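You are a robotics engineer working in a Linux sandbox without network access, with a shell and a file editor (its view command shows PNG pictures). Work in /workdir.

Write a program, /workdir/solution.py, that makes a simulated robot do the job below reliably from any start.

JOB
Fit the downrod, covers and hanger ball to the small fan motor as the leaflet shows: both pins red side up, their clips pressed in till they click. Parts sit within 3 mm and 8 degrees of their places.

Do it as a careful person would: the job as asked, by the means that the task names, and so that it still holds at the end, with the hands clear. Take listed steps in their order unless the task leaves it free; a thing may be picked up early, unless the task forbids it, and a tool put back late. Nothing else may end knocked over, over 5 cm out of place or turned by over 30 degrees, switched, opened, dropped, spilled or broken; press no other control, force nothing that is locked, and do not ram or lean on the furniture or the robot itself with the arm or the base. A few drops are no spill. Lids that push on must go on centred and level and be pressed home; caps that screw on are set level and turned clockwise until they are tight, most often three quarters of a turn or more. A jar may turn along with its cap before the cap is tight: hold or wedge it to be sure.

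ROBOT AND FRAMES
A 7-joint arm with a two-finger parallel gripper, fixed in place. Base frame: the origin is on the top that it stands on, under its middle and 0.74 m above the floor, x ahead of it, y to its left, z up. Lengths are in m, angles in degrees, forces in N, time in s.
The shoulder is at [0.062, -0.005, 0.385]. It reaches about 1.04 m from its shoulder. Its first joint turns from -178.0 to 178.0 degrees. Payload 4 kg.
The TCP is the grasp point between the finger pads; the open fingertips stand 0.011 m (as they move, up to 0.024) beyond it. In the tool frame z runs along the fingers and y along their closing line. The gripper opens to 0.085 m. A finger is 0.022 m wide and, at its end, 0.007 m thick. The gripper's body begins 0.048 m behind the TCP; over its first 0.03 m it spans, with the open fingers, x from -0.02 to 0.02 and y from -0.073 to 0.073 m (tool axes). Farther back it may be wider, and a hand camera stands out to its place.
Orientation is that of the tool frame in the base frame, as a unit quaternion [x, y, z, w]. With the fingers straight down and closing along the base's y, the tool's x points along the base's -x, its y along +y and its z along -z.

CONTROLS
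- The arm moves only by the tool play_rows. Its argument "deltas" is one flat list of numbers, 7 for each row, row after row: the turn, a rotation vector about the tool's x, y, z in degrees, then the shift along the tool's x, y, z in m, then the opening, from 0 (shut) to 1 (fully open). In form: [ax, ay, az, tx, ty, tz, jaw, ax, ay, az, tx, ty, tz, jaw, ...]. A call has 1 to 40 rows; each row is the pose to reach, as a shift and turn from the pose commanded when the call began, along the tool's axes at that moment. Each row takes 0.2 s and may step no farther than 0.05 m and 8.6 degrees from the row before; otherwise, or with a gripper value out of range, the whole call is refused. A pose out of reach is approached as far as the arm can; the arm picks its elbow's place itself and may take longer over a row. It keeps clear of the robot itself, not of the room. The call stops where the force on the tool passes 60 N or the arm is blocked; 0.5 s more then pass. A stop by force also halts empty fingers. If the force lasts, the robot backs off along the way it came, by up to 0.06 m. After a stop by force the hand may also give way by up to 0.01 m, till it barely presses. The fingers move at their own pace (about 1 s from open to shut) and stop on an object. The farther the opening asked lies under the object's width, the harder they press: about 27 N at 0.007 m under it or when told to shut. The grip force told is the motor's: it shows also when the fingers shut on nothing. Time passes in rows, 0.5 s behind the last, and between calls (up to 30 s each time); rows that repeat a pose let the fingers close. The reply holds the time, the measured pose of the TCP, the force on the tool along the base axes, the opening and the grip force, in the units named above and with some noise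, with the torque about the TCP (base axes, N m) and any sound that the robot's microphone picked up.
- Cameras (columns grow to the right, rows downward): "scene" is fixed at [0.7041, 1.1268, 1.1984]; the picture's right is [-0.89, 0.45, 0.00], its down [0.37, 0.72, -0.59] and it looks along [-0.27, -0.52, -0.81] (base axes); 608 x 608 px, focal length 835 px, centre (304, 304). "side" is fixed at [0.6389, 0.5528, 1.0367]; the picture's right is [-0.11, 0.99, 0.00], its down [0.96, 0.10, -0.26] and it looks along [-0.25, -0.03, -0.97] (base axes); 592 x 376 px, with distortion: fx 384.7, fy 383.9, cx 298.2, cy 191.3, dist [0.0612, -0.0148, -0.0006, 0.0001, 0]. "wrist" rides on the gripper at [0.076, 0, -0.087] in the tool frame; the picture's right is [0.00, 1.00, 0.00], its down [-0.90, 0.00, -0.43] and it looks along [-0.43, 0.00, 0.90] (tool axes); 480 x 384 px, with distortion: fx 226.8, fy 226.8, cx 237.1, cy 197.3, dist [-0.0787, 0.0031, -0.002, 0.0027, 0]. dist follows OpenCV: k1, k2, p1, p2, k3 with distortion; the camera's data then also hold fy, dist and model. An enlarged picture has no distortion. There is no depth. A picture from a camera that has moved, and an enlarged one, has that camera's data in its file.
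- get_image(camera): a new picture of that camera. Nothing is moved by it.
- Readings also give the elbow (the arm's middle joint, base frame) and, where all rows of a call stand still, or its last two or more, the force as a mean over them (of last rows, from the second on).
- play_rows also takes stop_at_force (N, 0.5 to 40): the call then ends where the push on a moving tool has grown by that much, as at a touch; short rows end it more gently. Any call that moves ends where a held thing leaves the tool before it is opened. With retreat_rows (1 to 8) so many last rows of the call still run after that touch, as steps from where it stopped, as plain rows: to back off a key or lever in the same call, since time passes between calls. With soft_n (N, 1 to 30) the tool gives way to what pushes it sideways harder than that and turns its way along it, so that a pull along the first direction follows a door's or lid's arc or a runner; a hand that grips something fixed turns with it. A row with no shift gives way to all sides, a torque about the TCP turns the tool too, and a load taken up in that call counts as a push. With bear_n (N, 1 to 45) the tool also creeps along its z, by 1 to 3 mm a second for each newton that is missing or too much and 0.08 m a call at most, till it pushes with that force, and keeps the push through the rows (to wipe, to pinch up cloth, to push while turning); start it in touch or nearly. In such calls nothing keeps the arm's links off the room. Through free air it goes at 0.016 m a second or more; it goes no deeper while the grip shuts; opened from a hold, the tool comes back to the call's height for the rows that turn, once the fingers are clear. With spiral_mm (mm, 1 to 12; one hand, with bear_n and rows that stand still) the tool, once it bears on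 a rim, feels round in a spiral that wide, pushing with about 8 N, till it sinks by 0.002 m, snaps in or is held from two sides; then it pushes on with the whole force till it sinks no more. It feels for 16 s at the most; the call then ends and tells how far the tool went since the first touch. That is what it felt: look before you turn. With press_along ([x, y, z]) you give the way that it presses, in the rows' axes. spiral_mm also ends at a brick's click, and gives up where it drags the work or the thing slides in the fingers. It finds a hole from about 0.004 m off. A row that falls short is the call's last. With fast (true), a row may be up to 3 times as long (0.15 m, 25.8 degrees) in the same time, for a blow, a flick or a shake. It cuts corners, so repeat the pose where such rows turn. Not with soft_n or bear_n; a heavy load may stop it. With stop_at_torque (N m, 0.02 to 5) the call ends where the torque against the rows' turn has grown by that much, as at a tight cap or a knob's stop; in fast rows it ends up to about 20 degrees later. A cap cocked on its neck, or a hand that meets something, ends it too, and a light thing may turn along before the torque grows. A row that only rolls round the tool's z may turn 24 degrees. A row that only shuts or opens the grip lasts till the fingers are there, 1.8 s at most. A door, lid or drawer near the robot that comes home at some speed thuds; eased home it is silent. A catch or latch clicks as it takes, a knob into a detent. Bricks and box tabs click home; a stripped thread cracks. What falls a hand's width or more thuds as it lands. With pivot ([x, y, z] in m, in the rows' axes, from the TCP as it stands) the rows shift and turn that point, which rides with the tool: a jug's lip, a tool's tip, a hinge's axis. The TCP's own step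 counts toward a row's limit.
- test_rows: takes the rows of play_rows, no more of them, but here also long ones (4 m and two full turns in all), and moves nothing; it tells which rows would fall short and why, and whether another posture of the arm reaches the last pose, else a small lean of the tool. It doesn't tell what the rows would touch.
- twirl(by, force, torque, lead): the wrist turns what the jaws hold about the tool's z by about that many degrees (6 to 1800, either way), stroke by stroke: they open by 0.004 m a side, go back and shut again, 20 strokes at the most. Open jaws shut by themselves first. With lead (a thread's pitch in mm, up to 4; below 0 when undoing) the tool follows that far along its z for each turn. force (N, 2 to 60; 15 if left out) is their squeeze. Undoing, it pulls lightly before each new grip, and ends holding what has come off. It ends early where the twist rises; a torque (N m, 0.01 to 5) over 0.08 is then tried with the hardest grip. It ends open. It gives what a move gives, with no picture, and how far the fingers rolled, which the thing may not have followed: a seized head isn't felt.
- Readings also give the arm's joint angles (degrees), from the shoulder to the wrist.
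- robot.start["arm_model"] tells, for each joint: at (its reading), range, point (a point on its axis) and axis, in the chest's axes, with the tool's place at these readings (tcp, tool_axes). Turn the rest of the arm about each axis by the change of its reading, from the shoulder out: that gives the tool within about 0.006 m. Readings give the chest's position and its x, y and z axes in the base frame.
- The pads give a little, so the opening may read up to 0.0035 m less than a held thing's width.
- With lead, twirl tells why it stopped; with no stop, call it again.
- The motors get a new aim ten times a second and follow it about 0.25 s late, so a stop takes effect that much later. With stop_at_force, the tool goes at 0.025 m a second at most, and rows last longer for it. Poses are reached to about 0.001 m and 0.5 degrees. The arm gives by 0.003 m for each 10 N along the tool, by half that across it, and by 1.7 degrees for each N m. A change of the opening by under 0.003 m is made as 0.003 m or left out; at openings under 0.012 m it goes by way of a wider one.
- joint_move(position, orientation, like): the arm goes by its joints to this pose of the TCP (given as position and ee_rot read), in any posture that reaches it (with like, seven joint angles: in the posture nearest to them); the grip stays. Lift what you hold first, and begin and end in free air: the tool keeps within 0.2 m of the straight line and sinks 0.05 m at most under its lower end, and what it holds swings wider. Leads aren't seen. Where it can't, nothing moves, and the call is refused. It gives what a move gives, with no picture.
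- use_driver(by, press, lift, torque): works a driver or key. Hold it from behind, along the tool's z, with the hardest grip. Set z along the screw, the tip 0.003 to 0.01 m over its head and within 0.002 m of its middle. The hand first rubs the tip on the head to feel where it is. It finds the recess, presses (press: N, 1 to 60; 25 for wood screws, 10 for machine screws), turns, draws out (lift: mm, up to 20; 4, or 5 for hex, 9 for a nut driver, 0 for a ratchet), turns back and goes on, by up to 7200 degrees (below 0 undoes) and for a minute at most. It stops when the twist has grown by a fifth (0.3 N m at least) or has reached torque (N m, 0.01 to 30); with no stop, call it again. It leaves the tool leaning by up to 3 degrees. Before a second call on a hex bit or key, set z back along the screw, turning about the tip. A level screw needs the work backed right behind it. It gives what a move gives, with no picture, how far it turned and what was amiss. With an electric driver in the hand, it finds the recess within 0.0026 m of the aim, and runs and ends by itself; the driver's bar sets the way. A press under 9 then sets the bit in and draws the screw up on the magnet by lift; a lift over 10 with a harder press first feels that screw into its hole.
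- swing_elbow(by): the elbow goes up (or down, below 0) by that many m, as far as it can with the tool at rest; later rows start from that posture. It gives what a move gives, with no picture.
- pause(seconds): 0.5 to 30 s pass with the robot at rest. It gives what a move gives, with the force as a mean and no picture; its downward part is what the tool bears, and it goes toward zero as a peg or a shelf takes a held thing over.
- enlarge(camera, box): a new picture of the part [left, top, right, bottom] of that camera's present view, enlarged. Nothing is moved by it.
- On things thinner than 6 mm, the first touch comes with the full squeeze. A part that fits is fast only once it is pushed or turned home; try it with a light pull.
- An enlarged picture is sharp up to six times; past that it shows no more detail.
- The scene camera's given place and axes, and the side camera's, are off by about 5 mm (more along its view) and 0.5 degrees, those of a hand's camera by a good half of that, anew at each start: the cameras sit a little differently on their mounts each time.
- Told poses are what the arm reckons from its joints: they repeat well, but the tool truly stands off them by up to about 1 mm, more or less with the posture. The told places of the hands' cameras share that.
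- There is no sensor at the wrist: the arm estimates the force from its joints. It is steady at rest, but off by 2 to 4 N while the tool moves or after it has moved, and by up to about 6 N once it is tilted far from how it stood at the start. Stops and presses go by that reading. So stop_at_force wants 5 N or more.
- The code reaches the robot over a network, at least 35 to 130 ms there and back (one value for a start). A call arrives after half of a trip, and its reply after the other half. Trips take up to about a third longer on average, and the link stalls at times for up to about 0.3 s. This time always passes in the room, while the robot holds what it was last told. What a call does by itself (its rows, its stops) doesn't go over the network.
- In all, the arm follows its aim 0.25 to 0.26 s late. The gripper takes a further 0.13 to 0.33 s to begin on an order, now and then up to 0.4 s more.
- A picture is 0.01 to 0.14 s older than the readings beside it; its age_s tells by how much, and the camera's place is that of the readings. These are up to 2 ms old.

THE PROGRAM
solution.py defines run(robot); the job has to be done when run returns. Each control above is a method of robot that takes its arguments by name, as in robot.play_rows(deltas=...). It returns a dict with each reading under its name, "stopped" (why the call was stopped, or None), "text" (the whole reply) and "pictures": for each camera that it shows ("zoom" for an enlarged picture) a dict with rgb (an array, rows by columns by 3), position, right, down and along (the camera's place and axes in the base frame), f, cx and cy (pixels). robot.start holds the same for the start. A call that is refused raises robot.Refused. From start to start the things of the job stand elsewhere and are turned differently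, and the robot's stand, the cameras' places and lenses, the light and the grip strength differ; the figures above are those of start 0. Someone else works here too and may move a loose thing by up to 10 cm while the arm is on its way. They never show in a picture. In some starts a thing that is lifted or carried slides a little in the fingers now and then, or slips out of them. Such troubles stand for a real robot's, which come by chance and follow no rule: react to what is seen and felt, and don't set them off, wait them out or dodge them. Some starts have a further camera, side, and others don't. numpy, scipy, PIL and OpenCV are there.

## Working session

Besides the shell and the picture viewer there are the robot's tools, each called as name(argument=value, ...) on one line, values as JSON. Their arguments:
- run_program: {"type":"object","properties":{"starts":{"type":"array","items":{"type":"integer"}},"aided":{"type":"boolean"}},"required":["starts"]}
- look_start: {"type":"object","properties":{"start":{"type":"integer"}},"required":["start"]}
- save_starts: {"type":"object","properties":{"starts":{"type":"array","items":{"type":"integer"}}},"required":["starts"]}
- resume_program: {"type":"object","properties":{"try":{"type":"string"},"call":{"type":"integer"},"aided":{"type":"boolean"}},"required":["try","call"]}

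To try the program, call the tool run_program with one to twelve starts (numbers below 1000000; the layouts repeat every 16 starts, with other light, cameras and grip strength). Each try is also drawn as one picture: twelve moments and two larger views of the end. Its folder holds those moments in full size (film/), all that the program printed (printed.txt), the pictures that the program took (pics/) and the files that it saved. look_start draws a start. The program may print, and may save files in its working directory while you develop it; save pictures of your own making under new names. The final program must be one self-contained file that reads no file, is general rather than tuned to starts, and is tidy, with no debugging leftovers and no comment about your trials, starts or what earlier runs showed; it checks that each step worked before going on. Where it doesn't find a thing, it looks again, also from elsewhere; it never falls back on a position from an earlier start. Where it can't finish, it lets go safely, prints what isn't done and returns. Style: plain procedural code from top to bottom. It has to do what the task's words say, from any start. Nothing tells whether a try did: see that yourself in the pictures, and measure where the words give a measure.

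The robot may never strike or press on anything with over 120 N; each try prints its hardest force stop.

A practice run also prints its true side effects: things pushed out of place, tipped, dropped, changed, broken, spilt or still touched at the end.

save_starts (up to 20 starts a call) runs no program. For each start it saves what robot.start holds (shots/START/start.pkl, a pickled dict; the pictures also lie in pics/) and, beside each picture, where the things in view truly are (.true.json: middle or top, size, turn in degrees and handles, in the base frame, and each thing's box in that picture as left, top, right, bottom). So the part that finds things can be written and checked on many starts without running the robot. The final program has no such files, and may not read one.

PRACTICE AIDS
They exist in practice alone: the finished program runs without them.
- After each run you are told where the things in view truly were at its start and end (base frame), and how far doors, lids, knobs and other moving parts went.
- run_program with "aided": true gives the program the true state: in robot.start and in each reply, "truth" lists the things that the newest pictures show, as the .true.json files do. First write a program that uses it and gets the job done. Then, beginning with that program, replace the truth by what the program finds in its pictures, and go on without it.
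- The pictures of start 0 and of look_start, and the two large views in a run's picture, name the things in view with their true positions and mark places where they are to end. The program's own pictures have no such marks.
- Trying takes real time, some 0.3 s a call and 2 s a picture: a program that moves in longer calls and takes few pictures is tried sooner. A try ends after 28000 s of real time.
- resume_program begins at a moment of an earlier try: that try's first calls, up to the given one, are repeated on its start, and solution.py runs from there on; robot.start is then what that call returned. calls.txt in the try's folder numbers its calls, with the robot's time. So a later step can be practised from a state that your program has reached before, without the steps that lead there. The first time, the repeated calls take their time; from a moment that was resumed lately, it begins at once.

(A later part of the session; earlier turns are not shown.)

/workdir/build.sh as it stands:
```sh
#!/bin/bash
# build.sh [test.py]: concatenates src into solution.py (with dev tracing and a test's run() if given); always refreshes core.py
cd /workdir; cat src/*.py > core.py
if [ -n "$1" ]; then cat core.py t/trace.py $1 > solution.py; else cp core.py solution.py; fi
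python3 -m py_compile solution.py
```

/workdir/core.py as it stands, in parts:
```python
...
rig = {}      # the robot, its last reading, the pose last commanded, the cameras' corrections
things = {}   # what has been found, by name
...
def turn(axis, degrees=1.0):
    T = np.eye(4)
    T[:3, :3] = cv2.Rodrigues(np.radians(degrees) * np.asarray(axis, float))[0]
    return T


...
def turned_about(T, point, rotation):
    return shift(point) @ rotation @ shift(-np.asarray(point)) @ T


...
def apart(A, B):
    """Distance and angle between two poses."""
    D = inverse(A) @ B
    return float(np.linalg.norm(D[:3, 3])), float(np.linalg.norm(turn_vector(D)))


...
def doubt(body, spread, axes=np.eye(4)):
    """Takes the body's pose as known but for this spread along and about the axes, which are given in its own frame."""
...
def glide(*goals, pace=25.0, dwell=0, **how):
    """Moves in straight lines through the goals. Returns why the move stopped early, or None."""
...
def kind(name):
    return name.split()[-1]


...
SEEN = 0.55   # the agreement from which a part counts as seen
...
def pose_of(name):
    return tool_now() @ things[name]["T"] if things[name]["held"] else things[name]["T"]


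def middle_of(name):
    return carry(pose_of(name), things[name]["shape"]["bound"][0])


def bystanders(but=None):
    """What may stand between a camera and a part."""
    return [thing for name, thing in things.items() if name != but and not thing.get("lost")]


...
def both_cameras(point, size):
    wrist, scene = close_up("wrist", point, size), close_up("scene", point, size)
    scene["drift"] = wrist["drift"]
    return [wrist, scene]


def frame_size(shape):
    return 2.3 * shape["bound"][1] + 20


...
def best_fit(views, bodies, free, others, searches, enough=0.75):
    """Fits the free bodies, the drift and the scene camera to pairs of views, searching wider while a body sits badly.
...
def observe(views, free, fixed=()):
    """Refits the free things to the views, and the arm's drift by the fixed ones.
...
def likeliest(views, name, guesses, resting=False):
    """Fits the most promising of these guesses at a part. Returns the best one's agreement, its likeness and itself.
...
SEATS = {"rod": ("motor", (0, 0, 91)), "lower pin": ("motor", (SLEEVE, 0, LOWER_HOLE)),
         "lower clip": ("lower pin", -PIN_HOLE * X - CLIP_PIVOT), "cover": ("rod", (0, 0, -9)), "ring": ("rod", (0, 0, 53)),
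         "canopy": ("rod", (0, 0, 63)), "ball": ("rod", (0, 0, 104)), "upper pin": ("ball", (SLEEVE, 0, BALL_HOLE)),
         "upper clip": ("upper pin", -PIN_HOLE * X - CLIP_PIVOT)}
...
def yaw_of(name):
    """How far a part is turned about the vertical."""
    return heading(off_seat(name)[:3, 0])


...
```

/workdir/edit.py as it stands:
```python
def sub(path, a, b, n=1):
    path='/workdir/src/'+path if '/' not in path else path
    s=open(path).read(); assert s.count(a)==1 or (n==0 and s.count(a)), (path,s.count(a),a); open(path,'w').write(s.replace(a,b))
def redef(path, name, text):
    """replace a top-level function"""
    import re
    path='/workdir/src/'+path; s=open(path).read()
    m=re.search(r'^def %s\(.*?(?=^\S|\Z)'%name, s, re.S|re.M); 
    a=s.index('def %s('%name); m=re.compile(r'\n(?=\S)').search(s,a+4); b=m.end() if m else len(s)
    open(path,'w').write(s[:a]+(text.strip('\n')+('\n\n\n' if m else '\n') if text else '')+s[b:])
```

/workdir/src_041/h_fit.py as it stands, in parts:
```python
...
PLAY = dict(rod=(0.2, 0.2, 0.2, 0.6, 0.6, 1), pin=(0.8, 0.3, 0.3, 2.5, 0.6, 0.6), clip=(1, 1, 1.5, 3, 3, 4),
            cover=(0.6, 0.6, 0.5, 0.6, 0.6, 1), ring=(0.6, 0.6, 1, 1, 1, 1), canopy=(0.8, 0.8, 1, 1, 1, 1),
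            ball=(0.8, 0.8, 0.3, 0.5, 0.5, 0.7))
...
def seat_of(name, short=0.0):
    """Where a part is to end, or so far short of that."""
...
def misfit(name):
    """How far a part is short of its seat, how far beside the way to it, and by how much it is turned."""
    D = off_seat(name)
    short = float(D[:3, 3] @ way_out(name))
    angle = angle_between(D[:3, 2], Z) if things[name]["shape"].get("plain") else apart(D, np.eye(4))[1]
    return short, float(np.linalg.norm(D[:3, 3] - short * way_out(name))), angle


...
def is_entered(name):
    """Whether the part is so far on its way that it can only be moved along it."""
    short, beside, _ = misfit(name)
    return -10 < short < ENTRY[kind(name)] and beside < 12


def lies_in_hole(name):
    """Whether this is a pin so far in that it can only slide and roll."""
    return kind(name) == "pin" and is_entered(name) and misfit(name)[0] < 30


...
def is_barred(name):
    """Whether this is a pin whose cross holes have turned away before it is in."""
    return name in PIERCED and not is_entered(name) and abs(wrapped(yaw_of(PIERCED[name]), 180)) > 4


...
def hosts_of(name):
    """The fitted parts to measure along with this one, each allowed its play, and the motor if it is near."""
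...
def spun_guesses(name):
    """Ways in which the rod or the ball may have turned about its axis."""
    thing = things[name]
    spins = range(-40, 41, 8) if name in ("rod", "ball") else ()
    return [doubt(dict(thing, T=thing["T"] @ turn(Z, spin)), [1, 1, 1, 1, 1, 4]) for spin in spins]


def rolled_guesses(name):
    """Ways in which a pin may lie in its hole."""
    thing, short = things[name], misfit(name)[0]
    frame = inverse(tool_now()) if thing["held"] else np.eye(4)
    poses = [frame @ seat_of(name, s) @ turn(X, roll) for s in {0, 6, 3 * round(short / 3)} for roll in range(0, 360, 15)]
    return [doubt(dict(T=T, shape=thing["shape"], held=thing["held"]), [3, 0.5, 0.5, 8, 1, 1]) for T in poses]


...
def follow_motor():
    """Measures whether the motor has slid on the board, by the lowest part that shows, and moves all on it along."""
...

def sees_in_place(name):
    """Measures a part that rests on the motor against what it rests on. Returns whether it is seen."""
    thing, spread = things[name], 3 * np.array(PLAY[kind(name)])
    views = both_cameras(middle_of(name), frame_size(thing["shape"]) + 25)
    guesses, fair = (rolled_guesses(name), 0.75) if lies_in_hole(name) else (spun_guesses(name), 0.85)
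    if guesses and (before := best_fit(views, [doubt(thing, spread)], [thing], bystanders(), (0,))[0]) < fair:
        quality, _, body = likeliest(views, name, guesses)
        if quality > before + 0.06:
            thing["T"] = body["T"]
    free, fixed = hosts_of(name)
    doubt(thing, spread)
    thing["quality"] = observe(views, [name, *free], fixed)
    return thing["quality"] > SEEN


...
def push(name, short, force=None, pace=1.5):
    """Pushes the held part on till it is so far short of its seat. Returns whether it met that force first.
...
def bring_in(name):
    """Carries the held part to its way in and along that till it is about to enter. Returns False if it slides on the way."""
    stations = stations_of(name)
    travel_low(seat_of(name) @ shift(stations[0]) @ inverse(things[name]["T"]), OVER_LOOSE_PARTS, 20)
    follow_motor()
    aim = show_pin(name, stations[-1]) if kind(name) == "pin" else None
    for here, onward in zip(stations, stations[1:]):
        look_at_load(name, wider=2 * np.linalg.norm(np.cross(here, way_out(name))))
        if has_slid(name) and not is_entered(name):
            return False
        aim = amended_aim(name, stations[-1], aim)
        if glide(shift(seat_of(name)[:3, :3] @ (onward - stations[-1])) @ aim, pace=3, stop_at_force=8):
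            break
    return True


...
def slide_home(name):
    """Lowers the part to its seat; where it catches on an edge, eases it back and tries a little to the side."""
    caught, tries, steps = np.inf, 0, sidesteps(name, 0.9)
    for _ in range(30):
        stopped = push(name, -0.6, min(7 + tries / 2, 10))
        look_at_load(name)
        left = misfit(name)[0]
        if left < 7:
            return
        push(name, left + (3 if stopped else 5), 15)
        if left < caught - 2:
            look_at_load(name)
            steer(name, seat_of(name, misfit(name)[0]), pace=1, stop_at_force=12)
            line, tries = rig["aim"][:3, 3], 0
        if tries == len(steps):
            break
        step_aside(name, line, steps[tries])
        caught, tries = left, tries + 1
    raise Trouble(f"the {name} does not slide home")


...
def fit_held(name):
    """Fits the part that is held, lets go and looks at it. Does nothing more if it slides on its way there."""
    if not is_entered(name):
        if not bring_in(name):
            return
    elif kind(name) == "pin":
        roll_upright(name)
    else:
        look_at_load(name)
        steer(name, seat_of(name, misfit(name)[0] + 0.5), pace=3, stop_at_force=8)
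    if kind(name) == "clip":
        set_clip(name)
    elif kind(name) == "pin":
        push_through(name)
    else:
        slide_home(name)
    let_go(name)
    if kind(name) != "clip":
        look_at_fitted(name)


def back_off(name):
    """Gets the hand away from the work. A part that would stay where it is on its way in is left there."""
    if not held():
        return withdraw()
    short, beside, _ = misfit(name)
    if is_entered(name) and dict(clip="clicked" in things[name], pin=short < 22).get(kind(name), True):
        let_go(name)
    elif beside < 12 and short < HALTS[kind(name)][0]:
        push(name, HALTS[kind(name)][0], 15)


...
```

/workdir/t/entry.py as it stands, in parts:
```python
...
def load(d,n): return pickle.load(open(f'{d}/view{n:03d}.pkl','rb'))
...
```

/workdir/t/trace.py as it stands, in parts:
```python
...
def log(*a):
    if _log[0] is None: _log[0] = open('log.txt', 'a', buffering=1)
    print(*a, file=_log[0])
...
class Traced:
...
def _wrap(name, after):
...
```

```bash
cd /workdir; sed -n 120,283p src/c_vision.py
```

```text
    seen = in_sight(view, carry(T, points), [body] + [other for other in others if other is not body])
    return points[seen], tangents[seen]


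def pixels_and_normals(view, body, points, tangents):
    T = placed(body, view)
    pixels = project(view, carry(T, points))
    along = unit(project(view, carry(T, points + 0.1 * tangents)) - pixels)
    return pixels, along[:, ::-1] * [1, -1]


def pixels_per_mm(view, body):
    return view["f"] / np.linalg.norm(carry(placed(body, view), body["shape"]["bound"][0]) - eye_pose(view)[:3, 3])


def sides(view, body):
    """How many pixels beside the outline its edges lie: a wire has two."""
    half = WIRE / 2 * pixels_per_mm(view, body)
    return (-half, half) if "wire" in body["shape"] else (0.0,)


def edge_strength(view, pixels, normals, offsets):
    """Contrast across the outline, at these offsets along each normal, in units of the picture's grain."""
    total = 0
    for aside in (-1.2, 0, 1.2):
        spots = (pixels + aside * normals[:, ::-1] * [-1, 1])[:, None] + offsets[:, None] * normals[:, None]
        total = total + sample(view["gx"], spots) * normals[:, :1, None] + sample(view["gy"], spots) * normals[:, 1:, None]
    return np.linalg.norm(total, axis=2) / (3 * view["grain"])


def nearest_edges(view, body, pixels, normals, reach):
    """For each outline point the offset of the likeliest edge within reach, and how clear it is (0 to 1)."""
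    offsets, halves = np.arange(-np.ceil(reach) - 1, np.ceil(reach) + 2), sides(view, body)
    strength = np.prod([edge_strength(view, pixels, normals, offsets + h) for h in halves], axis=0) ** (1 / len(halves))
    before, here, after = strength[:, :-2], strength[:, 1:-1], strength[:, 2:]
    clear = np.where((here >= before) & (here > after), here ** 2 / (here ** 2 + 2.5), 0)
    best = np.argmax(clear * here ** 0.3 * np.exp(-(offsets[1:-1] / reach) ** 2), axis=1)
    a, b, c, clear = (v[np.arange(len(best)), best] for v in (before, here, after, clear))
    return offsets[1:-1][best] + np.clip((c - a) / np.maximum(4 * b - 2 * a - 2 * c, 1e-6), -0.5, 0.5), clear


def support(view, body, others=(), reach=1.6):
    """The share of the body's outline in sight that lies on edges of the picture, and the share that is in sight."""
    points, tangents = outline(view, body, others)
    if len(points) < 12:
        return 0.0, 0.0
    offsets, clear = nearest_edges(view, body, *pixels_and_normals(view, body, points, tangents), reach)
    return float(np.mean(clear * (np.abs(offsets) <= reach))), min(1.0, len(points) / len(body["shape"]["lines"]))


def edge_maps(view):
    """For twelve directions, how clearly an edge crosses each near every pixel."""
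    if "maps" not in view:
        xx, xy, yy = (np.sum(view[a] * view[b], axis=2) for a, b in (("gx", "gx"), ("gx", "gy"), ("gy", "gy")))
        energy = xx + yy
        sharp = energy / (energy + 0.6 * cv2.dilate(energy, np.ones((3, 3))) + 5 * view["grain"] ** 2) / (energy + 1e-9)
        view["maps"] = []
        for a in np.arange(12) * np.pi / 12:
            c, s = float(np.cos(a)), float(np.sin(a))
            along = c * c * xx + 2 * c * s * xy + s * s * yy
            response = 1.6 * sharp * along * (along / (energy + 1e-9)) ** 4
            view["maps"].append(cv2.GaussianBlur(cv2.dilate(response, np.ones((2, 2))), (0, 0), 1.0))
    return view["maps"]


def colour_maps(view):
    """How well every pixel matches each of the parts' colours."""
    if "colours" not in view:
        r, g, b = np.moveaxis(cv2.GaussianBlur(view["rgb"].astype(np.float32) + 4, (0, 0), 0.8), -1, 0)

        def between(value, none, full):
            return np.clip((value - none) / (full - none), 0, 1)

        grey = between(g / b, 1.48, 1.34) * between(r / g, 0.8, 0.9) * between(r / g, 1.25, 1.15)
        black = between(g, 150, 105) * between(g - r, 12, 6) * between(r - b, 40, 25)
        view["colours"] = dict(grey=grey, other=1 - grey, white=grey * between(g, 60, 110), black=black,
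                               red=between(r / g, 1.25, 1.7) * between((g - b) / np.maximum(r - b, 1), 0.46, 0.34),
                               brass=between(g / b, 1.6, 2.1) * between(r / g, 0.95, 1.05))
    return view["colours"]


def patches(part, T, eye):
    """The colours and points by which a part standing at T is known from the eye."""
    sight = unit(carry(inverse(T), eye))
    return [(colour, carry(T, points)) for colour, points, facing in PAINT[part] if facing is None or sight @ facing > 0.3]


def slide(maps, pixels, reach):
    """The mean of each map at its pixel, for every shift of the pixels by up to reach."""
    side = 2 * reach + 1
    total = np.zeros((side, side), np.float32)
    for image, (u, v) in zip(maps, (np.floor(pixels + 1).astype(int) - reach).tolist()):
        window = image[max(v, 0):max(v + side, 0), max(u, 0):max(u + side, 0)]
        if window.size:
            total[max(-v, 0):max(-v, 0) + window.shape[0], max(-u, 0):max(-u, 0) + window.shape[1]] += window
    return total / max(len(pixels), 1)


def shift_scores(view, body, pixels, normals, reach):
    """How well an outline lies on the edges when shifted by each step up to reach pixels."""
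    maps = [edge_maps(view)[k] for k in np.round(np.arctan2(normals[:, 1], normals[:, 0]) / np.pi * 12).astype(int) % 12]
    return np.mean([slide(maps, pixels + half * normals, reach) for half in sides(view, body)], axis=0)


def best_shift(view, body, pixels, normals, reach):
    reach = int(np.ceil(reach))
    score = shift_scores(view, body, pixels, normals, reach)
    steps = np.arange(-reach, reach + 1) / reach
    row, column = np.unravel_index(np.argmax(score * (1 - 0.1 * (steps ** 2 + steps[:, None] ** 2))), score.shape)
    return np.array([column - reach, row - reach], float)


def solve(matches, unknowns, tolerance):
    """Moves the unknown poses so that the matched outline points fall on their edges."""
    where = {id(u): slice(6 * i, 6 * i + 6) for i, u in enumerate(unknowns)}
    for _ in range(3):
        errors = [inverse(u["prior"]) @ u["T"] for u in unknowns]
        H = block_diag(*[u["trust"] for u in unknowns])
        g = H @ np.concatenate([np.r_[E[:3, 3], turn_vector(E)] for E in errors])
        for view, body, points, normals, targets, clear in matches:
            T = inverse(eye_pose(view)) @ placed(body, view)
            local = carry(T, points)
            flat = local[:, :2] / local[:, 2:]
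            miss = np.sum((view["f"] * flat + view["centre"] - targets) * normals, axis=1)
            pull = view["f"] / local[:, 2:] * np.c_[normals, -np.sum(flat * normals, axis=1)]
            J = np.zeros((len(points), len(g)))
            to_tool = inverse(true_tool(view)) @ eye_pose(view)
            drifts = int(body["held"]) - int(view["camera"] == "wrist")
            for u, way, at in ((body, pull @ T[:3, :3], points), (view["lens"], -pull, local),
                               (view["drift"], drifts * pull @ to_tool[:3, :3].T, carry(to_tool, local))):
                if id(u) in where:
                    J[:, where[id(u)]] = np.c_[way, np.radians(np.cross(at, way))]
            noise = 0.3 ** 2 + (0.1 * pixels_per_mm(view, body)) ** 2
            weight = clear / (1 + (miss / tolerance) ** 2) ** 2 * 16 / (len(points) + 40) / noise
            H += J.T @ (J * weight[:, None])
            g += J.T @ (miss * weight)
        scatter = inverse(H)
        step = -scatter @ g
        for u in unknowns:
            part = where[id(u)]
            u.update(T=u["T"] @ shift(step[part][:3]) @ turn(step[part][3:]), scatter=scatter[part, part])


def fit(pairs, unknowns, search=0.0, others=(), reaches=(9, 6, 4, 2.5, 2)):
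    """Fits the unknowns to pairs of a view and a body, after a coarse search over so many mm.

    Returns each pair's support and share in sight."""
    for step, reach in enumerate(([None] if search else []) + list(reaches)):
        if step % 2 == 0 or search and step == 1:
            outlines = [(view, body, *outline(view, body, others)) for view, body in pairs]
        matches = []
        for view, body, points, tangents in outlines:
            if len(points) >= 12:
                pixels, normals = pixels_and_normals(view, body, points, tangents)
                if reach is None:
                    jump, clear = best_shift(view, body, pixels, normals, search * pixels_per_mm(view, body)), 0.5
                else:
                    offsets, clear = nearest_edges(view, body, pixels, normals, reach)
                    jump = offsets[:, None] * normals
                matches.append((view, body, points, normals, pixels + jump, clear))
        solve(matches, unknowns, 0.7 * (reach or 1e3))
    return np.array([support(view, body, others) for view, body in pairs])
```

```bash
cd /workdir; grep -n "def travel_low" -A32 src/d_arm.py; grep -n "def way_is_clear" -A22 src/d_arm.py; grep -n "def travel(" -A32 src/d_arm.py; grep -n "def likeliest" -A22 src/*.py; grep -n "def observe" -A16 src/*.py
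```

```text
351:def travel_low(goal, floor, room, **how):
352-    """Goes to the goal by a short and low way if there is one, so that what is held can't fall far."""
353-    poses, rig["drift"] = low_way(goal, floor, room), np.eye(4)
354-    if poses is None or glide(*poses, **how):
355-        travel(goal)
356-
357-
358-# ---------------------------------------------------------------- taking pictures
359-
360-def come_to_rest():
361-    if not rig["still"]:
362-        check_grip(take_reading(rig["robot"].pause(seconds=0.6)))
363-        rig["still"] = True
364-
365-
366-def snapshot(camera):
367-    come_to_rest()
368-    return make_view(rig["robot"].get_image(camera=camera)["pictures"][camera], camera)
369-
370-
371-def enlargement(camera, box):
372-    come_to_rest()
373-    return rig["robot"].enlarge(camera=camera, box=[int(v) for v in np.round(box)])["pictures"]["zoom"]
374-
375-
376-def close_up(camera, point, size):
377-    """An enlarged view that takes in about size mm around a point."""
378-    come_to_rest()
379-    whole = rig["cameras"][camera]
380-    told = rig["tool"] @ rig["mount"] if camera == "wrist" else camera_pose(whole)
381-    local = carry(inverse(told @ rig["lens"][camera]["T"]), point)
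382-    flat = np.clip(local[:2] / max(local[2], 1.0), -1.3, 1.3)
383-    bend = whole["dist"][0] if whole.get("dist") is not None else 0.0
268:def way_is_clear(poses, rooms):
269-    """Whether the arm can go straight from where it is through the poses, the hand keeping so much room on the way to each."""
270-    points, joints = hand_points(rig["width"]), rig["joints"]
271-    arm_room = min(5.0, arm_clearance(joints) - 1)
272-    for last, goal, room in zip([rig["aim"], *poses], poses, rooms):
273-        for T in steps_through([last, goal], 15):
274-            joints = settle_near(T, joints) if in_reach(T, 3) and clearance(carry(T, points)) > room else None
275-            if joints is None or beyond_range(joints, 3).any() or arm_clearance(joints) < arm_room:
276-                return False
277-    return not beyond_range(joints, 20)[::2].any()
278-
279-
280-def swing(T, joints):
281-    """Turns the joints to this pose and posture; if that is refused, goes by rows or in halves. Returns whether the arm could."""
282-    robot = rig["robot"]
283-    try:
284-        reply = take_reading(robot.joint_move(position=(T[:3, 3] / 1000).tolist(), like=joints.tolist(),
285-                                              orientation=Rotation.from_matrix(T[:3, :3]).as_quat().tolist()))
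286-        rig["aim"] = (T if apart(rig["reading"], T)[0] < 5 else rig["reading"]).copy()
287-        check_grip(reply)
288-        stopped = reply["stopped"]
289-    except robot.Refused:
290-        poses = [chain(q)[0] for q in joint_path(rig["joints"], joints, 12)[1:-1]] + [T]
330:def travel(goal):
331-    """Goes to the goal over everything that stands on the table; where there is no way, from higher up."""
332-    for _ in range(8):
333-        start = rig["aim"]
334-        for up, hops, down in routes(goal):
335-            if up:
336-                glide(*up)
337-            if swing_is_clear(rig["joints"], hops[0][1], hand_points(rig["width"])) and all(swing(*hop) for hop in hops):
338-                if down:
339-                    glide(*down)
340-                if apart(goal, rig["reading"])[0] < 6:
341-                    return
342-            if rig["aim"] is not start:
343-                break
344-        else:
345-            if not stand_tall():
346-                break
347-    rig["barred"].append(goal)
348-    raise Trouble("the arm found no clear way")
349-
350-
351-def travel_low(goal, floor, room, **how):
352-    """Goes to the goal by a short and low way if there is one, so that what is held can't fall far."""
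353-    poses, rig["drift"] = low_way(goal, floor, room), np.eye(4)
354-    if poses is None or glide(*poses, **how):
355-        travel(goal)
356-
357-
358-# ---------------------------------------------------------------- taking pictures
359-
360-def come_to_rest():
361-    if not rig["still"]:
362-        check_grip(take_reading(rig["robot"].pause(seconds=0.6)))
src/g_find.py:113:def likeliest(views, name, guesses, resting=False):
src/g_find.py-114-    """Fits the most promising of these guesses at a part. Returns the best one's agreement, its likeness and itself.
src/g_find.py-115-
src/g_find.py-116-    The likeness goes by the colours and, for a part that rests on the floor, by whether it touches that."""
src/g_find.py-117-    part, others, rated = kind(name), bystanders(name), []
src/g_find.py-118-
src/g_find.py-119-    def promise(body):
src/g_find.py-120-        outlines = [(view, *outline(view, body, others)) for view in views]
src/g_find.py-121-        return sum(match(view, part, body, points[::2], tangents[::2], 4)[0]
src/g_find.py-122-                   for view, points, tangents in outlines if len(points) > 24)
src/g_find.py-123-
src/g_find.py-124-    for body in sorted(guesses, key=promise, reverse=True)[:5]:
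src/g_find.py-125-        quality, fitted = best_fit(views, [body], [body], others, (0, 5), enough=0.9)
src/g_find.py-126-        body["T"] = fitted[0][1]
src/g_find.py-127-        flipped = dict(body, T=body["T"] @ turn(X, 180))
src/g_find.py-128-        if part == "pin" and redness(views, flipped) > max(0.3, redness(views, body)):
src/g_find.py-129-            body = flipped
src/g_find.py-130-        afloat = np.clip(abs(floor_distance(part, body["T"])) - 2, 0, 4) if resting else 0
src/g_find.py-131-        rated.append((quality, (0.4 + 0.6 * tint(views, part, body, others)) * (1 - 0.06 * afloat), body))
src/g_find.py-132-    return max(rated, key=lambda rating: rating[0] * rating[1])
src/g_find.py-133-
src/g_find.py-134-
src/g_find.py-135-# ---------------------------------------------------------------- finding the parts
src/g_find.py:68:def observe(views, free, fixed=()):
src/g_find.py-69-    """Refits the free things to the views, and the arm's drift by the fixed ones.
src/g_find.py-70-
src/g_find.py-71-    Returns the agreement of the first of the free things; if that one is not seen, nothing is changed."""
src/g_find.py-72-    bodies = [things[name] for name in (*free, *fixed)]
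src/g_find.py-73-    quality, fitted = best_fit(views, bodies, bodies[:len(free)], bystanders(), (0, 4, 12))
src/g_find.py-74-    if quality > SEEN:
src/g_find.py-75-        for unknown, T in fitted:
src/g_find.py-76-            unknown["T"] = T
src/g_find.py-77-        rig["drift"] = views[0]["drift"]["T"]
src/g_find.py-78-    return quality
src/g_find.py-79-
src/g_find.py-80-
src/g_find.py-81-def match(view, part, body, points, tangents, reach):
src/g_find.py-82-    """Slides an outline and the part's colours over the picture by up to reach mm. Returns the best score and its shift."""
src/g_find.py-83-    steps = int(reach * pixels_per_mm(view, body))
src/g_find.py-84-    scores = shift_scores(view, body, *pixels_and_normals(view, body, points, tangents), steps)
```

```bash
cd /workdir; sed -n 1,67p src/g_find.py; grep -n "def low_way" -A24 src/d_arm.py; grep -n "def doubt" -A10 src/*.py
```

```text
# ---------------------------------------------------------------- measuring parts

SEEN = 0.55   # the agreement from which a part counts as seen


def tool_now():
    return rig["tool"] @ rig["drift"]


def pose_of(name):
    return tool_now() @ things[name]["T"] if things[name]["held"] else things[name]["T"]


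def middle_of(name):
    return carry(pose_of(name), things[name]["shape"]["bound"][0])


def bystanders(but=None):
    """What may stand between a camera and a part."""
    return [thing for name, thing in things.items() if name != but and not thing.get("lost")]


def share_in_sight(view, name):
    return len(outline(view, things[name], bystanders())[0]) / len(things[name]["shape"]["lines"])


def both_cameras(point, size):
    wrist, scene = close_up("wrist", point, size), close_up("scene", point, size)
    scene["drift"] = wrist["drift"]
    return [wrist, scene]


def frame_size(shape):
    return 2.3 * shape["bound"][1] + 20


def doubt_resting(body, spread):
    """Doubts a pose along and about the base's axes through the middle of the part."""
    return doubt(body, spread, inverse(body["T"]) @ shift(carry(body["T"], body["shape"]["bound"][0])))


def agreement(found):
    """The share of an outline that lies on edges, over several views, each counted by how much of it it shows.

    A view that agrees counts for more than one that doesn't, since something unknown may stand in that one's way."""
    weights = np.minimum(found[:, 1], 0.3) * (0.3 + found[:, 0])
    return float(found[:, 0] @ weights / max(weights.sum(), 0.15))


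def best_fit(views, bodies, free, others, searches, enough=0.75):
    """Fits the free bodies, the drift and the scene camera to pairs of views, searching wider while a body sits badly.

    Changes nothing; returns the first body's agreement, and each unknown with its fitted pose."""
    unknowns = [*free, views[1]["lens"], *(view["drift"] for view in views[::2])]
    start, best = [u["T"] for u in unknowns], None
    for search in searches:
        found = fit([(view, body) for body in bodies for view in views], unknowns, search, others)
        quality = [agreement(rows) for rows in found.reshape(len(bodies), len(views), 2)]
        if best is None or sum(quality) > sum(best[0]) + 0.03:
            best = quality, [(u, u["T"]) for u in unknowns]
        for u, T in zip(unknowns, start):
            u["T"] = T
        if min(best[0]) > enough:
            break
    return best[0][0], best[1]


317:def low_way(goal, floor, room):
318-    """Poses that lead up, across and down to the goal, over this height and this far from things; None if there are none."""
319-    points, ends = hand_points(rig["width"]), (rig["aim"], goal)
320-    heights = [carry(T, points)[:, 2].min() for T in ends]
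321-    for more in (0, 25, 60, 110):
322-        first, last = (raised(T, max(floor, *heights) + more - height) for T, height in zip(ends, heights))
323-        step = shift(last[:3, 3] - first[:3, 3])
324-        for between in first, inverse(step) @ last, step @ first:
325-            if way_is_clear([first, between, last, goal], [3, room, room, 3]):
326-                return first, between, last, goal
327-    return None
328-
329-
330-def travel(goal):
331-    """Goes to the goal over everything that stands on the table; where there is no way, from higher up."""
332-    for _ in range(8):
333-        start = rig["aim"]
334-        for up, hops, down in routes(goal):
335-            if up:
336-                glide(*up)
337-            if swing_is_clear(rig["joints"], hops[0][1], hand_points(rig["width"])) and all(swing(*hop) for hop in hops):
338-                if down:
339-                    glide(*down)
340-                if apart(goal, rig["reading"])[0] < 6:
341-                    return
src/c_vision.py:3:def doubt(body, spread, axes=np.eye(4)):
src/c_vision.py-4-    """Takes the body's pose as known but for this spread along and about the axes, which are given in its own frame."""
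src/c_vision.py-5-    R, p = axes[:3, :3], axes[:3, 3]
src/c_vision.py-6-    motions = np.block([[R, np.radians(np.cross(p, R.T)).T], [np.zeros((3, 3)), R]]) * spread
src/c_vision.py-7-    body.update(prior=body["T"].copy(), trust=inverse(motions @ motions.T))
src/c_vision.py-8-    if body["shape"] and body["shape"].get("plain"):
src/c_vision.py-9-        body["trust"][5, 5] += 100   # nothing shows how it is turned about its axis
src/c_vision.py-10-    return body
src/c_vision.py-11-
src/c_vision.py-12-
src/c_vision.py-13-def estimate(T, spread, shape=None, held=False):
--
src/g_find.py:37:def doubt_resting(body, spread):
src/g_find.py-38-    """Doubts a pose along and about the base's axes through the middle of the part."""
src/g_find.py-39-    return doubt(body, spread, inverse(body["T"]) @ shift(carry(body["T"], body["shape"]["bound"][0])))
src/g_find.py-40-
src/g_find.py-41-
src/g_find.py-42-def agreement(found):
src/g_find.py-43-    """The share of an outline that lies on edges, over several views, each counted by how much of it it shows.
src/g_find.py-44-
src/g_find.py-45-    A view that agrees counts for more than one that doesn't, since something unknown may stand in that one's way."""
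src/g_find.py-46-    weights = np.minimum(found[:, 1], 0.3) * (0.3 + found[:, 0])
src/g_find.py-47-    return float(found[:, 0] @ weights / max(weights.sum(), 0.15))
--
src/h_fit.py:128:def doubt_grip(body, way, spread):
src/h_fit.py-129-    """Doubts how a part sits in the fingers. A clip can only lie flat between the pads."""
src/h_fit.py-130-    flat = 0.1 if "wire" in body["shape"] else 1.0
src/h_fit.py-131-    return doubt(body, spread * [1, 1, 1, flat, 1, flat], inverse(body["T"]) @ shift(way["pinch"]))
src/h_fit.py-132-
src/h_fit.py-133-
src/h_fit.py-134-def spun_guesses(name):
src/h_fit.py-135-    """Ways in which the rod or the ball may have turned about its axis."""
src/h_fit.py-136-    thing = things[name]
src/h_fit.py-137-    spins = range(-40, 41, 8) if name in ("rod", "ball") else ()
src/h_fit.py-138-    return [doubt(dict(thing, T=thing["T"] @ turn(Z, spin)), [1, 1, 1, 1, 1, 4]) for spin in spins]
```

```bash
cd /workdir; cat > e1.py <<'EOF'
from edit import *
redef('h_fit.py','sees_in_place','''
def reconsider(name, views):
    """Where a part on the motor agrees poorly with the pictures, looks whether it has spun or rolled."""
    thing = doubt(things[name], 3 * np.array(PLAY[kind(name)]))
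    guesses, fair = (rolled_guesses(name), 0.75) if lies_in_hole(name) else (spun_guesses(name), 0.85)
    if guesses and (before := best_fit(views, [thing], [thing], bystanders(), (0,))[0]) < fair:
        quality, _, body = likeliest(views, name, guesses)
        if quality > before + 0.06:
            thing["T"] = body["T"]


def finds_it_barred(name):
    """Looks whether this is the upper pin, and the loose ball has turned its holes away from it."""
    if name != "upper pin" or is_entered(name):
        return False
    reconsider("ball", both_cameras(middle_of("ball"), 90))
    return is_barred(name)


def sees_in_place(name):
    """Measures a part that rests on the motor against what it rests on. Returns whether it is seen."""
    thing = things[name]
    views = both_cameras(middle_of(name), frame_size(thing["shape"]) + 25)
    reconsider(name, views)
    free, fixed = hosts_of(name)
    doubt(thing, 3 * np.array(PLAY[kind(name)]))
    thing["quality"] = observe(views, [name, *free], fixed)
    return thing["quality"] > SEEN
''')
sub('h_fit.py','''    """Carries the held part to its way in and along that till it is about to enter. Returns False if it slides on the way."""
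''','''    """Carries the held part to its way in and along that till it is about to enter.

    Returns False if it slides in the fingers, or the way is barred."""
''')
sub('h_fit.py','''OVER_LOOSE_PARTS, 20)
    follow_motor()
''','''OVER_LOOSE_PARTS, 20)
    if finds_it_barred(name):
        return False
    follow_motor()
''')
sub('h_fit.py','''        left = misfit(name)[0]
        if target < end and left < end + 5.5:
            return
        if stopped or left > target + 4:
            push(name, left + min(apart(seat, seat_of(name))[0], 9) + 6, 15, pace=3)
''','''        left, beside, _ = misfit(name)
        if target < end and left < end + 5.5 and beside < 4:
            return
        if stopped or left > target + 4 or beside >= 4:
            push(name, left + min(apart(seat, seat_of(name))[0], 9) + 6, 15, pace=3)
            if finds_it_barred(name):
                break
''')
sub('h_fit.py','''dict(clip="clicked" in things[name], pin=short < 22)''','''dict(clip="clicked" in things[name], pin=short < 22 and beside < 4)''')
sub('h_fit.py','''Does nothing more if it slides on its way there."""''','''Does nothing more if it can't be brought in."""''')
EOF
python3 e1.py; diff src_041/h_fit.py src/h_fit.py | head -120; cat t/trace.py | head -80; cat runs/044_start309/printed.txt | head -30
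```

```text
230,233c230,232
< def sees_in_place(name):
<     """Measures a part that rests on the motor against what it rests on. Returns whether it is seen."""
<     thing, spread = things[name], 3 * np.array(PLAY[kind(name)])
<     views = both_cameras(middle_of(name), frame_size(thing["shape"]) + 25)
---
> def reconsider(name, views):
>     """Where a part on the motor agrees poorly with the pictures, looks whether it has spun or rolled."""
>     thing = doubt(things[name], 3 * np.array(PLAY[kind(name)]))
235c234
<     if guesses and (before := best_fit(views, [doubt(thing, spread)], [thing], bystanders(), (0,))[0]) < fair:
---
>     if guesses and (before := best_fit(views, [thing], [thing], bystanders(), (0,))[0]) < fair:
238a238,252
> 
> 
> def finds_it_barred(name):
>     """Looks whether this is the upper pin, and the loose ball has turned its holes away from it."""
>     if name != "upper pin" or is_entered(name):
>         return False
>     reconsider("ball", both_cameras(middle_of("ball"), 90))
>     return is_barred(name)
> 
> 
> def sees_in_place(name):
>     """Measures a part that rests on the motor against what it rests on. Returns whether it is seen."""
>     thing = things[name]
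>     views = both_cameras(middle_of(name), frame_size(thing["shape"]) + 25)
>     reconsider(name, views)
240c254
<     doubt(thing, spread)
---
>     doubt(thing, 3 * np.array(PLAY[kind(name)]))
627c641,643
<     """Carries the held part to its way in and along that till it is about to enter. Returns False if it slides on the way."""
---
>     """Carries the held part to its way in and along that till it is about to enter.
> 
>     Returns False if it slides in the fingers, or the way is barred."""
629a646,647
>     if finds_it_barred(name):
>         return False
700,701c718,719
<         left = misfit(name)[0]
<         if target < end and left < end + 5.5:
---
>         left, beside, _ = misfit(name)
>         if target < end and left < end + 5.5 and beside < 4:
703c721
<         if stopped or left > target + 4:
---
>         if stopped or left > target + 4 or beside >= 4:
704a723,724
>             if finds_it_barred(name):
>                 break
862c882
<     """Fits the part that is held, lets go and looks at it. Does nothing more if it slides on its way there."""
---
>     """Fits the part that is held, lets go and looks at it. Does nothing more if it can't be brought in."""
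887c907
<     if is_entered(name) and dict(clip="clicked" in things[name], pin=short < 22).get(kind(name), True):
---
>     if is_entered(name) and dict(clip="clicked" in things[name], pin=short < 22 and beside < 4).get(kind(name), True):


# ======== development tracing
import pickle, time, traceback
np.set_printoptions(precision=1, suppress=True, linewidth=200)
_log = [None]; _n = [0]; _t0 = time.time()
def log(*a):
    if _log[0] is None: _log[0] = open('log.txt', 'a', buffering=1)
    print(*a, file=_log[0])
def pose_text(T):
    return '%s %s' % (np.round(T[:3, 3], 1), np.round(Rotation.from_matrix(T[:3, :3]).as_euler('ZYX', degrees=True), 1))
def in_kit(T):
    return inverse(kit()) @ T if 'motor' in things else T
class Traced:
    def __init__(s, robot): s.r = robot; s.start = robot.start; s.Refused = robot.Refused; s.n = 0
    def __getattr__(s, name):
        def call(**k):
            extra = {a: b for a, b in k.items() if a not in ('deltas', 'position', 'orientation', 'like')}
            try: r = getattr(s.r, name)(**k)
            except s.Refused as e:
                log('  REFUSED', name, e, np.round(k.get('like', 0))); raise
            s.n += 1
            if 'position' in r:
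                T = shift(1000 * np.array(r['position'])); T[:3, :3] = Rotation.from_quat(r['ee_rot']).as_matrix()
                known = ('stopped', 'text', 't', 'position', 'ee_rot', 'force', 'wrist_torque', 'width', 'grasp_force', 'joint angles', 'elbow', "joints allow a turn about the tool's z of", 'chest position', 'chest axes', 'truth', 'pictures')
                log(' #%d' % s.n, name[:5], extra or '', 't', r['t'], pose_text(in_kit(T)), 'F', in_kit(np.eye(4))[:3, :3] @ r['force'], 'w', round(r['width'] * 1000, 1), ('STOP ' + r['stopped'][11:50]) if r['stopped'] else '', {a: b for a, b in r.items() if a not in known and a != 'mean force' and not a.startswith('stopped')} or '', np.round(r['joint angles']).astype(int) if name == 'joint_move' else '')
            else: log(' #%d' % s.n, name, k.get('camera', r['text'][:200]))
            if 'truth' in r: rig['truth'] = r['truth']
            return r
        return call
_make_view = make_view
def make_view(picture, camera):
    v = _make_view(picture, camera); _n[0] += 1; v['id'] = _n[0]
    with open('view%03d.pkl' % _n[0], 'wb') as f:
        pickle.dump(dict(picture={k: (cv2.imencode('.png', np.asarray(x).astype(np.uint8))[1] if k == 'rgb' else x) for k, x in picture.items()}, camera=camera, joints=rig['joints'], arm=rig['arm'], tool=rig['tool'], width=rig['width'], mount=rig['mount'], drift=rig['drift'], call=getattr(rig['robot'], 'n', 0),
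                         lens={k: l['T'] for k, l in rig['lens'].items()}, things={k: (t['T'], t['held']) for k, t in things.items()}, truth=rig.get('truth')), f)
    log('   view', _n[0], camera)
    return v

def checkpoint(label):
    n = rig['robot'].n
    state = dict(rig={k: v for k, v in rig.items() if k != 'robot' and not isinstance(k, tuple)}, things={k: {a: b for a, b in t.items() if a != 'shape'} for k, t in things.items()}, n=n, view=_n[0])
    pickle.dump(state, open('state%03d.pkl' % n, 'wb')); log('==== checkpoint', label, 'call', n)
def restore(robot, run, n):
    state = pickle.load(open('/workdir/runs/%s/state%03d.pkl' % (run, n), 'rb'))
    rig.clear(); things.clear(); rig.update(state['rig'], robot=Traced(robot)); rig['robot'].n = state['n']; _n[0] = state['view']
    for k, t in state['things'].items(): things[k] = dict(t, shape=SHAPES[k.split()[-1]])
    log('restored', run, n, 'off by', np.array(robot.start['position']) * 1000 - rig['tool'][:3, 3] if 'position' in robot.start else '')

def _wrap(name, after):
    f = globals()[name]
    def g(*a, **k):
        t = time.process_time(); before = {n: th['T'] for n, th in things.items()}
        r = f(*a, **k)
        try: after(r, before, time.process_time() - t, *a, **k)
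        except Exception as e: log('trace hook failed', name, repr(e))
        return r
    globals()[name] = g
_last = {}
_wrap('fit', lambda r, b, t, *a, **k: _last.update(found=r.round(2).tolist()))
def _obs(r, before, t, views, free, fixed=()):
    log('OBSERVE', 'ok' if r > SEEN else 'BAD', free, list(fixed), '%.2f' % r, _last['found'][:2], 'drift', pose_text(rig['drift']))
    for n in free:
        m = ''
        if n in SEATS and SEATS[n][0] in things and misfit(n)[1] < 40: m = 'misfit %s' % np.round(misfit(n), 1)
        log('     ', n, 'change', pose_text(inverse(before[n]) @ things[n]['T']), 'now', pose_text(in_kit(pose_of(n))), m)
_wrap('observe', _obs)
def _lik(r, before, t, views, name, guesses, resting=False):
    log('LIKELIEST', name, 'of', len(guesses), 'q %.2f colour %.2f' % r[:2], pose_text(inverse(things[name]['T']) @ r[2]['T'] if r[2]['held'] else in_kit(r[2]['T'])), 'cpu %.0f' % t)
_wrap('likeliest', _lik)
_wrap('recognise', lambda r, b, t, name, T, fallen=None: log('RECOGNISE', name, r, fallen, pose_text(in_kit(T)), 'cpu %.0f' % t))
_wrap('finds_it_slid', lambda r, b, t, name, g: log('SLID?', name, r))
_wrap('stations_of', lambda r, b, t, name: log('STATIONS', name, np.round(r[:2]).tolist()) if 'clip' in name else None)
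_wrap('shows_clip', lambda r, b, t, name, s: log('shows', s[0], r))
def _plan(r, before, t, name, goals, *a, **k):
    log('PLAN', name, 'cpu %.0f' % t, None if r is None else (pose_text(r[0]['T']), 'w %.0f cost %.0f' % (r[0]['width'], r[0]['cost']), 'place ' + pose_text(in_kit(r[2])) if r[2] is not None else 'direct short %.0f roll %.0f' % (r[1]['short'], r[1]['roll'])))
_wrap('plan_taking', _plan)
_wrap('calibrate', lambda *a: log('CALIBRATE', _last['found'], pose_text(rig['lens']['wrist']['T'])))
_wrap('calibrate_scene_camera', lambda *a: log('SCENE', _last['found'], pose_text(rig['lens']['scene']['T'])))
_wrap('survey', lambda *a: checkpoint('survey'))
Stopped: not found: upper pin. Not fitted: upper pin, upper clip.
```

```bash
cd /workdir; cat > t/stress2.py <<'EOF'
import os, json
_start = int(os.getcwd().split('start')[-1]); _todo = json.load(open('/workdir/stress.json')).get(str(_start), {})
log('STRESS', _todo)
for _n_ in _todo.get('skip', []): SEATS.pop(_n_)
_blind = []
_let_go = let_go
def let_go(name):
    hurt = False
    if name == 'ball' and is_entered(name) and 'spin ball' in _todo:
        log('INJECT spin'); hurt = True; T = pose_of(name)
        glide(turned_about(rig['aim'], T[:3, 3], turn(Z, _todo.pop('spin ball'))), pace=1, stop_at_force=10)
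    _let_go(name)
    if hurt: things[name]['T'] = seat_of(name); _blind.append(name)
_look = look_at_fitted
def look_at_fitted(name):
    if name in _blind: _blind.remove(name); return
    _look(name)
_wrap('finds_it_barred', lambda r, b, t, name: log('BARRED?', name, r, 'yaw %.1f' % yaw_of('ball')) if name == 'upper pin' else None)
_run = run
def run(robot):
    try: _run(Traced(robot))
    except Exception:
        log(traceback.format_exc()); print(traceback.format_exc()[-400:])
    log('END real', int(time.time() - _t0))
EOF
cat > stress.json <<'EOF'
{"312": {"spin ball": 12, "skip": ["lower clip", "cover", "ring"]},
 "313": {"spin ball": -18, "skip": ["lower clip", "cover", "ring"]},
 "314": {"spin ball": 7, "skip": ["lower clip", "cover", "ring"]},
 "315": {"spin ball": -30, "skip": ["lower clip", "cover", "ring"]}}
EOF
grep -n '"cover"\|"ring"\|lower clip' src/*.py | cut -c1-170; ./build.sh t/stress2.py
```

```text
src/e_plan.py:120:    elif part == "cover":
src/e_plan.py:125:    elif part == "ring":
src/h_fit.py:5:         "lower clip": ("lower pin", -PIN_HOLE * X - CLIP_PIVOT), "cover": ("rod", (0, 0, -9)), "ring": ("rod", (0, 0, 53)),
src/h_fit.py:10:                     "lower clip": (-PIN_HOLE, 0, 0), "upper clip": (-PIN_HOLE, 0, 0)}
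src/h_fit.py:125:    return list(dict.fromkeys(free)), ["motor"] if name in ("rod", "lower pin", "lower clip", "cover") else []
src/h_fit.py:222:    lead, height = ("ball", 220) if "ball" in stack else ("rod", 215) if "cover" in stack else ("motor", 105)
src/h_fit.py:515:    choice = not things[name]["held"] and name in ("rod", "lower pin", "lower clip")
src/h_fit.py:552:    for fitted in filter(is_done, ("cover", "ring", "canopy")):   # their seats on the rod are known better than they are seen
src/h_fit.py:815:    slant, gap = -heading((up, aside)), 4.5 if name == "lower clip" else 0.0
src/h_fit.py:988:    for name in ("lower clip", "upper clip"):
src/h_fit.py:990:    search(["cover", "canopy", "rod", "ball", "ring", "lower pin", "upper pin"])
```

```bash
cd /workdir; cat > stress.json <<'EOF'
{"312": {"spin ball": 12}, "313": {"spin ball": -18}, "314": {"spin ball": 7}, "315": {"spin ball": -30}}
EOF
./build.sh t/stress2.py; cp -r src src_046
```

```text
(no output)
```

run_program(starts=[312,313,314,315], aided=true)

```text
start 312: the program ran to its end; ended at 1317 s after 770 calls; force stops 0; side effects: none; picture: runs/046_start312/film.png
truly, at the start (base frame, m): short downrod middle [0.588, 0.352, 0.085], turned 70.0 degrees; cross pin middle [0.858, 0.34, 0.013], turned -85.0 degrees; coupling cover middle [0.714, 0.211, 0.053], turned 40.0 degrees; trim ring middle [0.344, -0.121, 0.014], turned 112.0 degrees; white canopy middle [0.329, 0.07, 0.035], turned -12.0 degrees; hanger ball middle [0.666, 0.416, 0.035], turned 15.0 degrees; cross pin middle [0.814, 0.232, 0.016], turned -45.0 degrees; spring clip middle [0.445, -0.041, 0.034], turned 45.0 degrees; spring clip middle [0.487, 0.001, 0.034], turned 45.0 degrees;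 downrod leaflet middle [0.306, 0.363, 0.133], turned 39.0 degrees; small fan motor middle [0.51, 0.183, 0.066], turned 45.0 degrees; green kit board middle [0.532, 0.161, 0.017], turned 45.0 degrees
truly, at the end (base frame, m): short downrod middle [0.51, 0.182, 0.167], turned 45.0 degrees; cross pin middle [0.51, 0.182, 0.227], turned 45.0 degrees; coupling cover middle [0.511, 0.183, 0.126], turned 25.0 degrees; trim ring middle [0.511, 0.183, 0.149], turned 52.0 degrees; white canopy middle [0.512, 0.183, 0.181], turned 110.0 degrees; hanger ball middle [0.51, 0.182, 0.22], turned 45.0 degrees; cross pin middle [0.511, 0.182, 0.107], turned 45.0 degrees; spring clip middle [0.494, 0.17, 0.237], turned 45.0 degrees; small fan motor middle [0.511, 0.182, 0.066], turned 45.0 degrees; green kit board middle [0.532, 0.161, 0.017], turned 45.0 degrees; downrod leaflet middle [0.306, 0.363, 0.133], turned 39.0 degrees
Trying again: the ring is not seen where it was.

start 313: the program ran to its end; ended at 989 s after 632 calls; force stops 0; side effects: none; picture: runs/046_start313/film.png
truly, at the start (base frame, m): short downrod middle [0.588, 0.352, 0.085], turned 70.0 degrees; cross pin middle [0.622, 0.039, 0.014], turned -137.0 degrees; coupling cover middle [0.825, 0.349, 0.053], turned 66.0 degrees; trim ring middle [0.499, -0.078, 0.014], turned 12.0 degrees; white canopy middle [0.339, 0.073, 0.035], turned -35.0 degrees; hanger ball middle [0.666, 0.416, 0.035], turned 15.0 degrees; cross pin middle [0.556, -0.021, 0.012], turned -31.0 degrees
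truly, at the end (base frame, m): short downrod middle [0.511, 0.182, 0.167], turned 46.0 degrees; cross pin middle [0.511, 0.182, 0.227], turned 47.0 degrees; coupling cover middle [0.51, 0.181, 0.126], turned 51.0 degrees; trim ring middle [0.511, 0.182, 0.149], turned 97.0 degrees; white canopy middle [0.51, 0.182, 0.181], turned 85.0 degrees; hanger ball middle [0.511, 0.182, 0.22], turned 47.0 degrees; cross pin middle [0.511, 0.182, 0.107], turned 46.0 degrees; spring clip middle [0.494, 0.169, 0.237], turned 47.0 degrees; small fan motor middle [0.511, 0.182, 0.066], turned 45.0 degrees; green kit board middle [0.532, 0.161, 0.017], turned 45.0 degrees; downrod leaflet middle [0.32, 0.391, 0.133], turned 34.0 degrees

start 314: the program ran to its end; ended at 961 s after 594 calls; force stops 0; side effects: none; picture: runs/046_start314/film.png
truly, at the start (base frame, m): short downrod middle [0.624, 0.388, 0.085], turned 70.0 degrees; cross pin middle [0.771, 0.169, 0.011], turned -86.0 degrees; coupling cover middle [0.867, 0.318, 0.053], turned -4.0 degrees; trim ring middle [0.561, -0.02, 0.014], turned 142.0 degrees; white canopy middle [0.355, 0.076, 0.035], turned 45.0 degrees; hanger ball middle [0.701, 0.451, 0.035], turned 15.0 degrees; cross pin middle [0.599, 0.072, 0.014], turned -160.0 degrees; spring clip middle [0.48, -0.006, 0.034], turned 45.0 degrees; spring clip middle [0.523, 0.037, 0.034], turned 45.0 degrees; small fan motor middle [0.546, 0.218, 0.066], turned 45.0 degrees; green kit board middle [0.567, 0.197, 0.017], turned 45.0 degrees; downrod leaflet middle [0.348, 0.371, 0.133], turned 44.0 degrees
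truly, at the end (base frame, m): short downrod middle [0.546, 0.218, 0.167], turned 44.0 degrees; cross pin middle [0.545, 0.217, 0.227], turned 44.0 degrees; coupling cover middle [0.545, 0.217, 0.126], turned 100.0 degrees; trim ring middle [0.545, 0.217, 0.149], turned 171.0 degrees; white canopy middle [0.546, 0.217, 0.181], turned 148.0 degrees; hanger ball middle [0.545, 0.217, 0.22], turned 44.0 degrees; cross pin middle [0.546, 0.218, 0.107], turned 45.0 degrees; spring clip middle [0.529, 0.205, 0.237], turned 44.0 degrees; small fan motor middle [0.546, 0.218, 0.066], turned 45.0 degrees; green kit board middle [0.567, 0.197, 0.017], turned 45.0 degrees; downrod leaflet middle [0.348, 0.371, 0.133], turned 44.0 degrees

start 315: the program ran to its end; ended at 1158 s after 720 calls; force stops 0; side effects: none; picture: runs/046_start315/film.png
truly, at the start (base frame, m): short downrod middle [0.217, 0.615, 0.085], turned 115.0 degrees; cross pin middle [0.45, 0.42, 0.014], turned 179.0 degrees; coupling cover middle [0.383, 0.773, 0.053], turned -88.0 degrees; trim ring middle [0.468, 0.322, 0.014], turned -14.0 degrees; white canopy middle [0.275, 0.238, 0.035], turned -142.0 degrees; hanger ball middle [0.227, 0.715, 0.035], turned 60.0 degrees; cross pin middle [0.467, 0.536, 0.013], turned -23.0 degrees; spring clip middle [0.394, 0.236, 0.034], turned 90.0 degrees; spring clip middle [0.394, 0.296, 0.034], turned 90.0 degrees; small fan motor middle [0.282, 0.44, 0.066], turned 90.0 degrees; green kit board middle [0.312, 0.44, 0.017], turned 90.0 degrees
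truly, at the end (base frame, m): short downrod middle [0.282, 0.44, 0.167], turned 92.0 degrees; cross pin middle [0.282, 0.44, 0.107], turned 90.0 degrees; coupling cover middle [0.282, 0.439, 0.126], turned -87.0 degrees; trim ring middle [0.282, 0.44, 0.149], turned 16.0 degrees; white canopy middle [0.283, 0.44, 0.181], turned -21.0 degrees; hanger ball middle [0.283, 0.439, 0.22], turned 92.0 degrees; cross pin middle [0.283, 0.439, 0.227], turned 92.0 degrees; spring clip middle [0.28, 0.419, 0.237], turned 92.0 degrees; small fan motor middle [0.282, 0.44, 0.066], turned 90.0 degrees; green kit board middle [0.312, 0.44, 0.017], turned 90.0 degrees; downrod leaflet middle [-0.002, 0.464, 0.133], turned 83.0 degrees
Trying again: the upper pin slipped out of the fingers.
```

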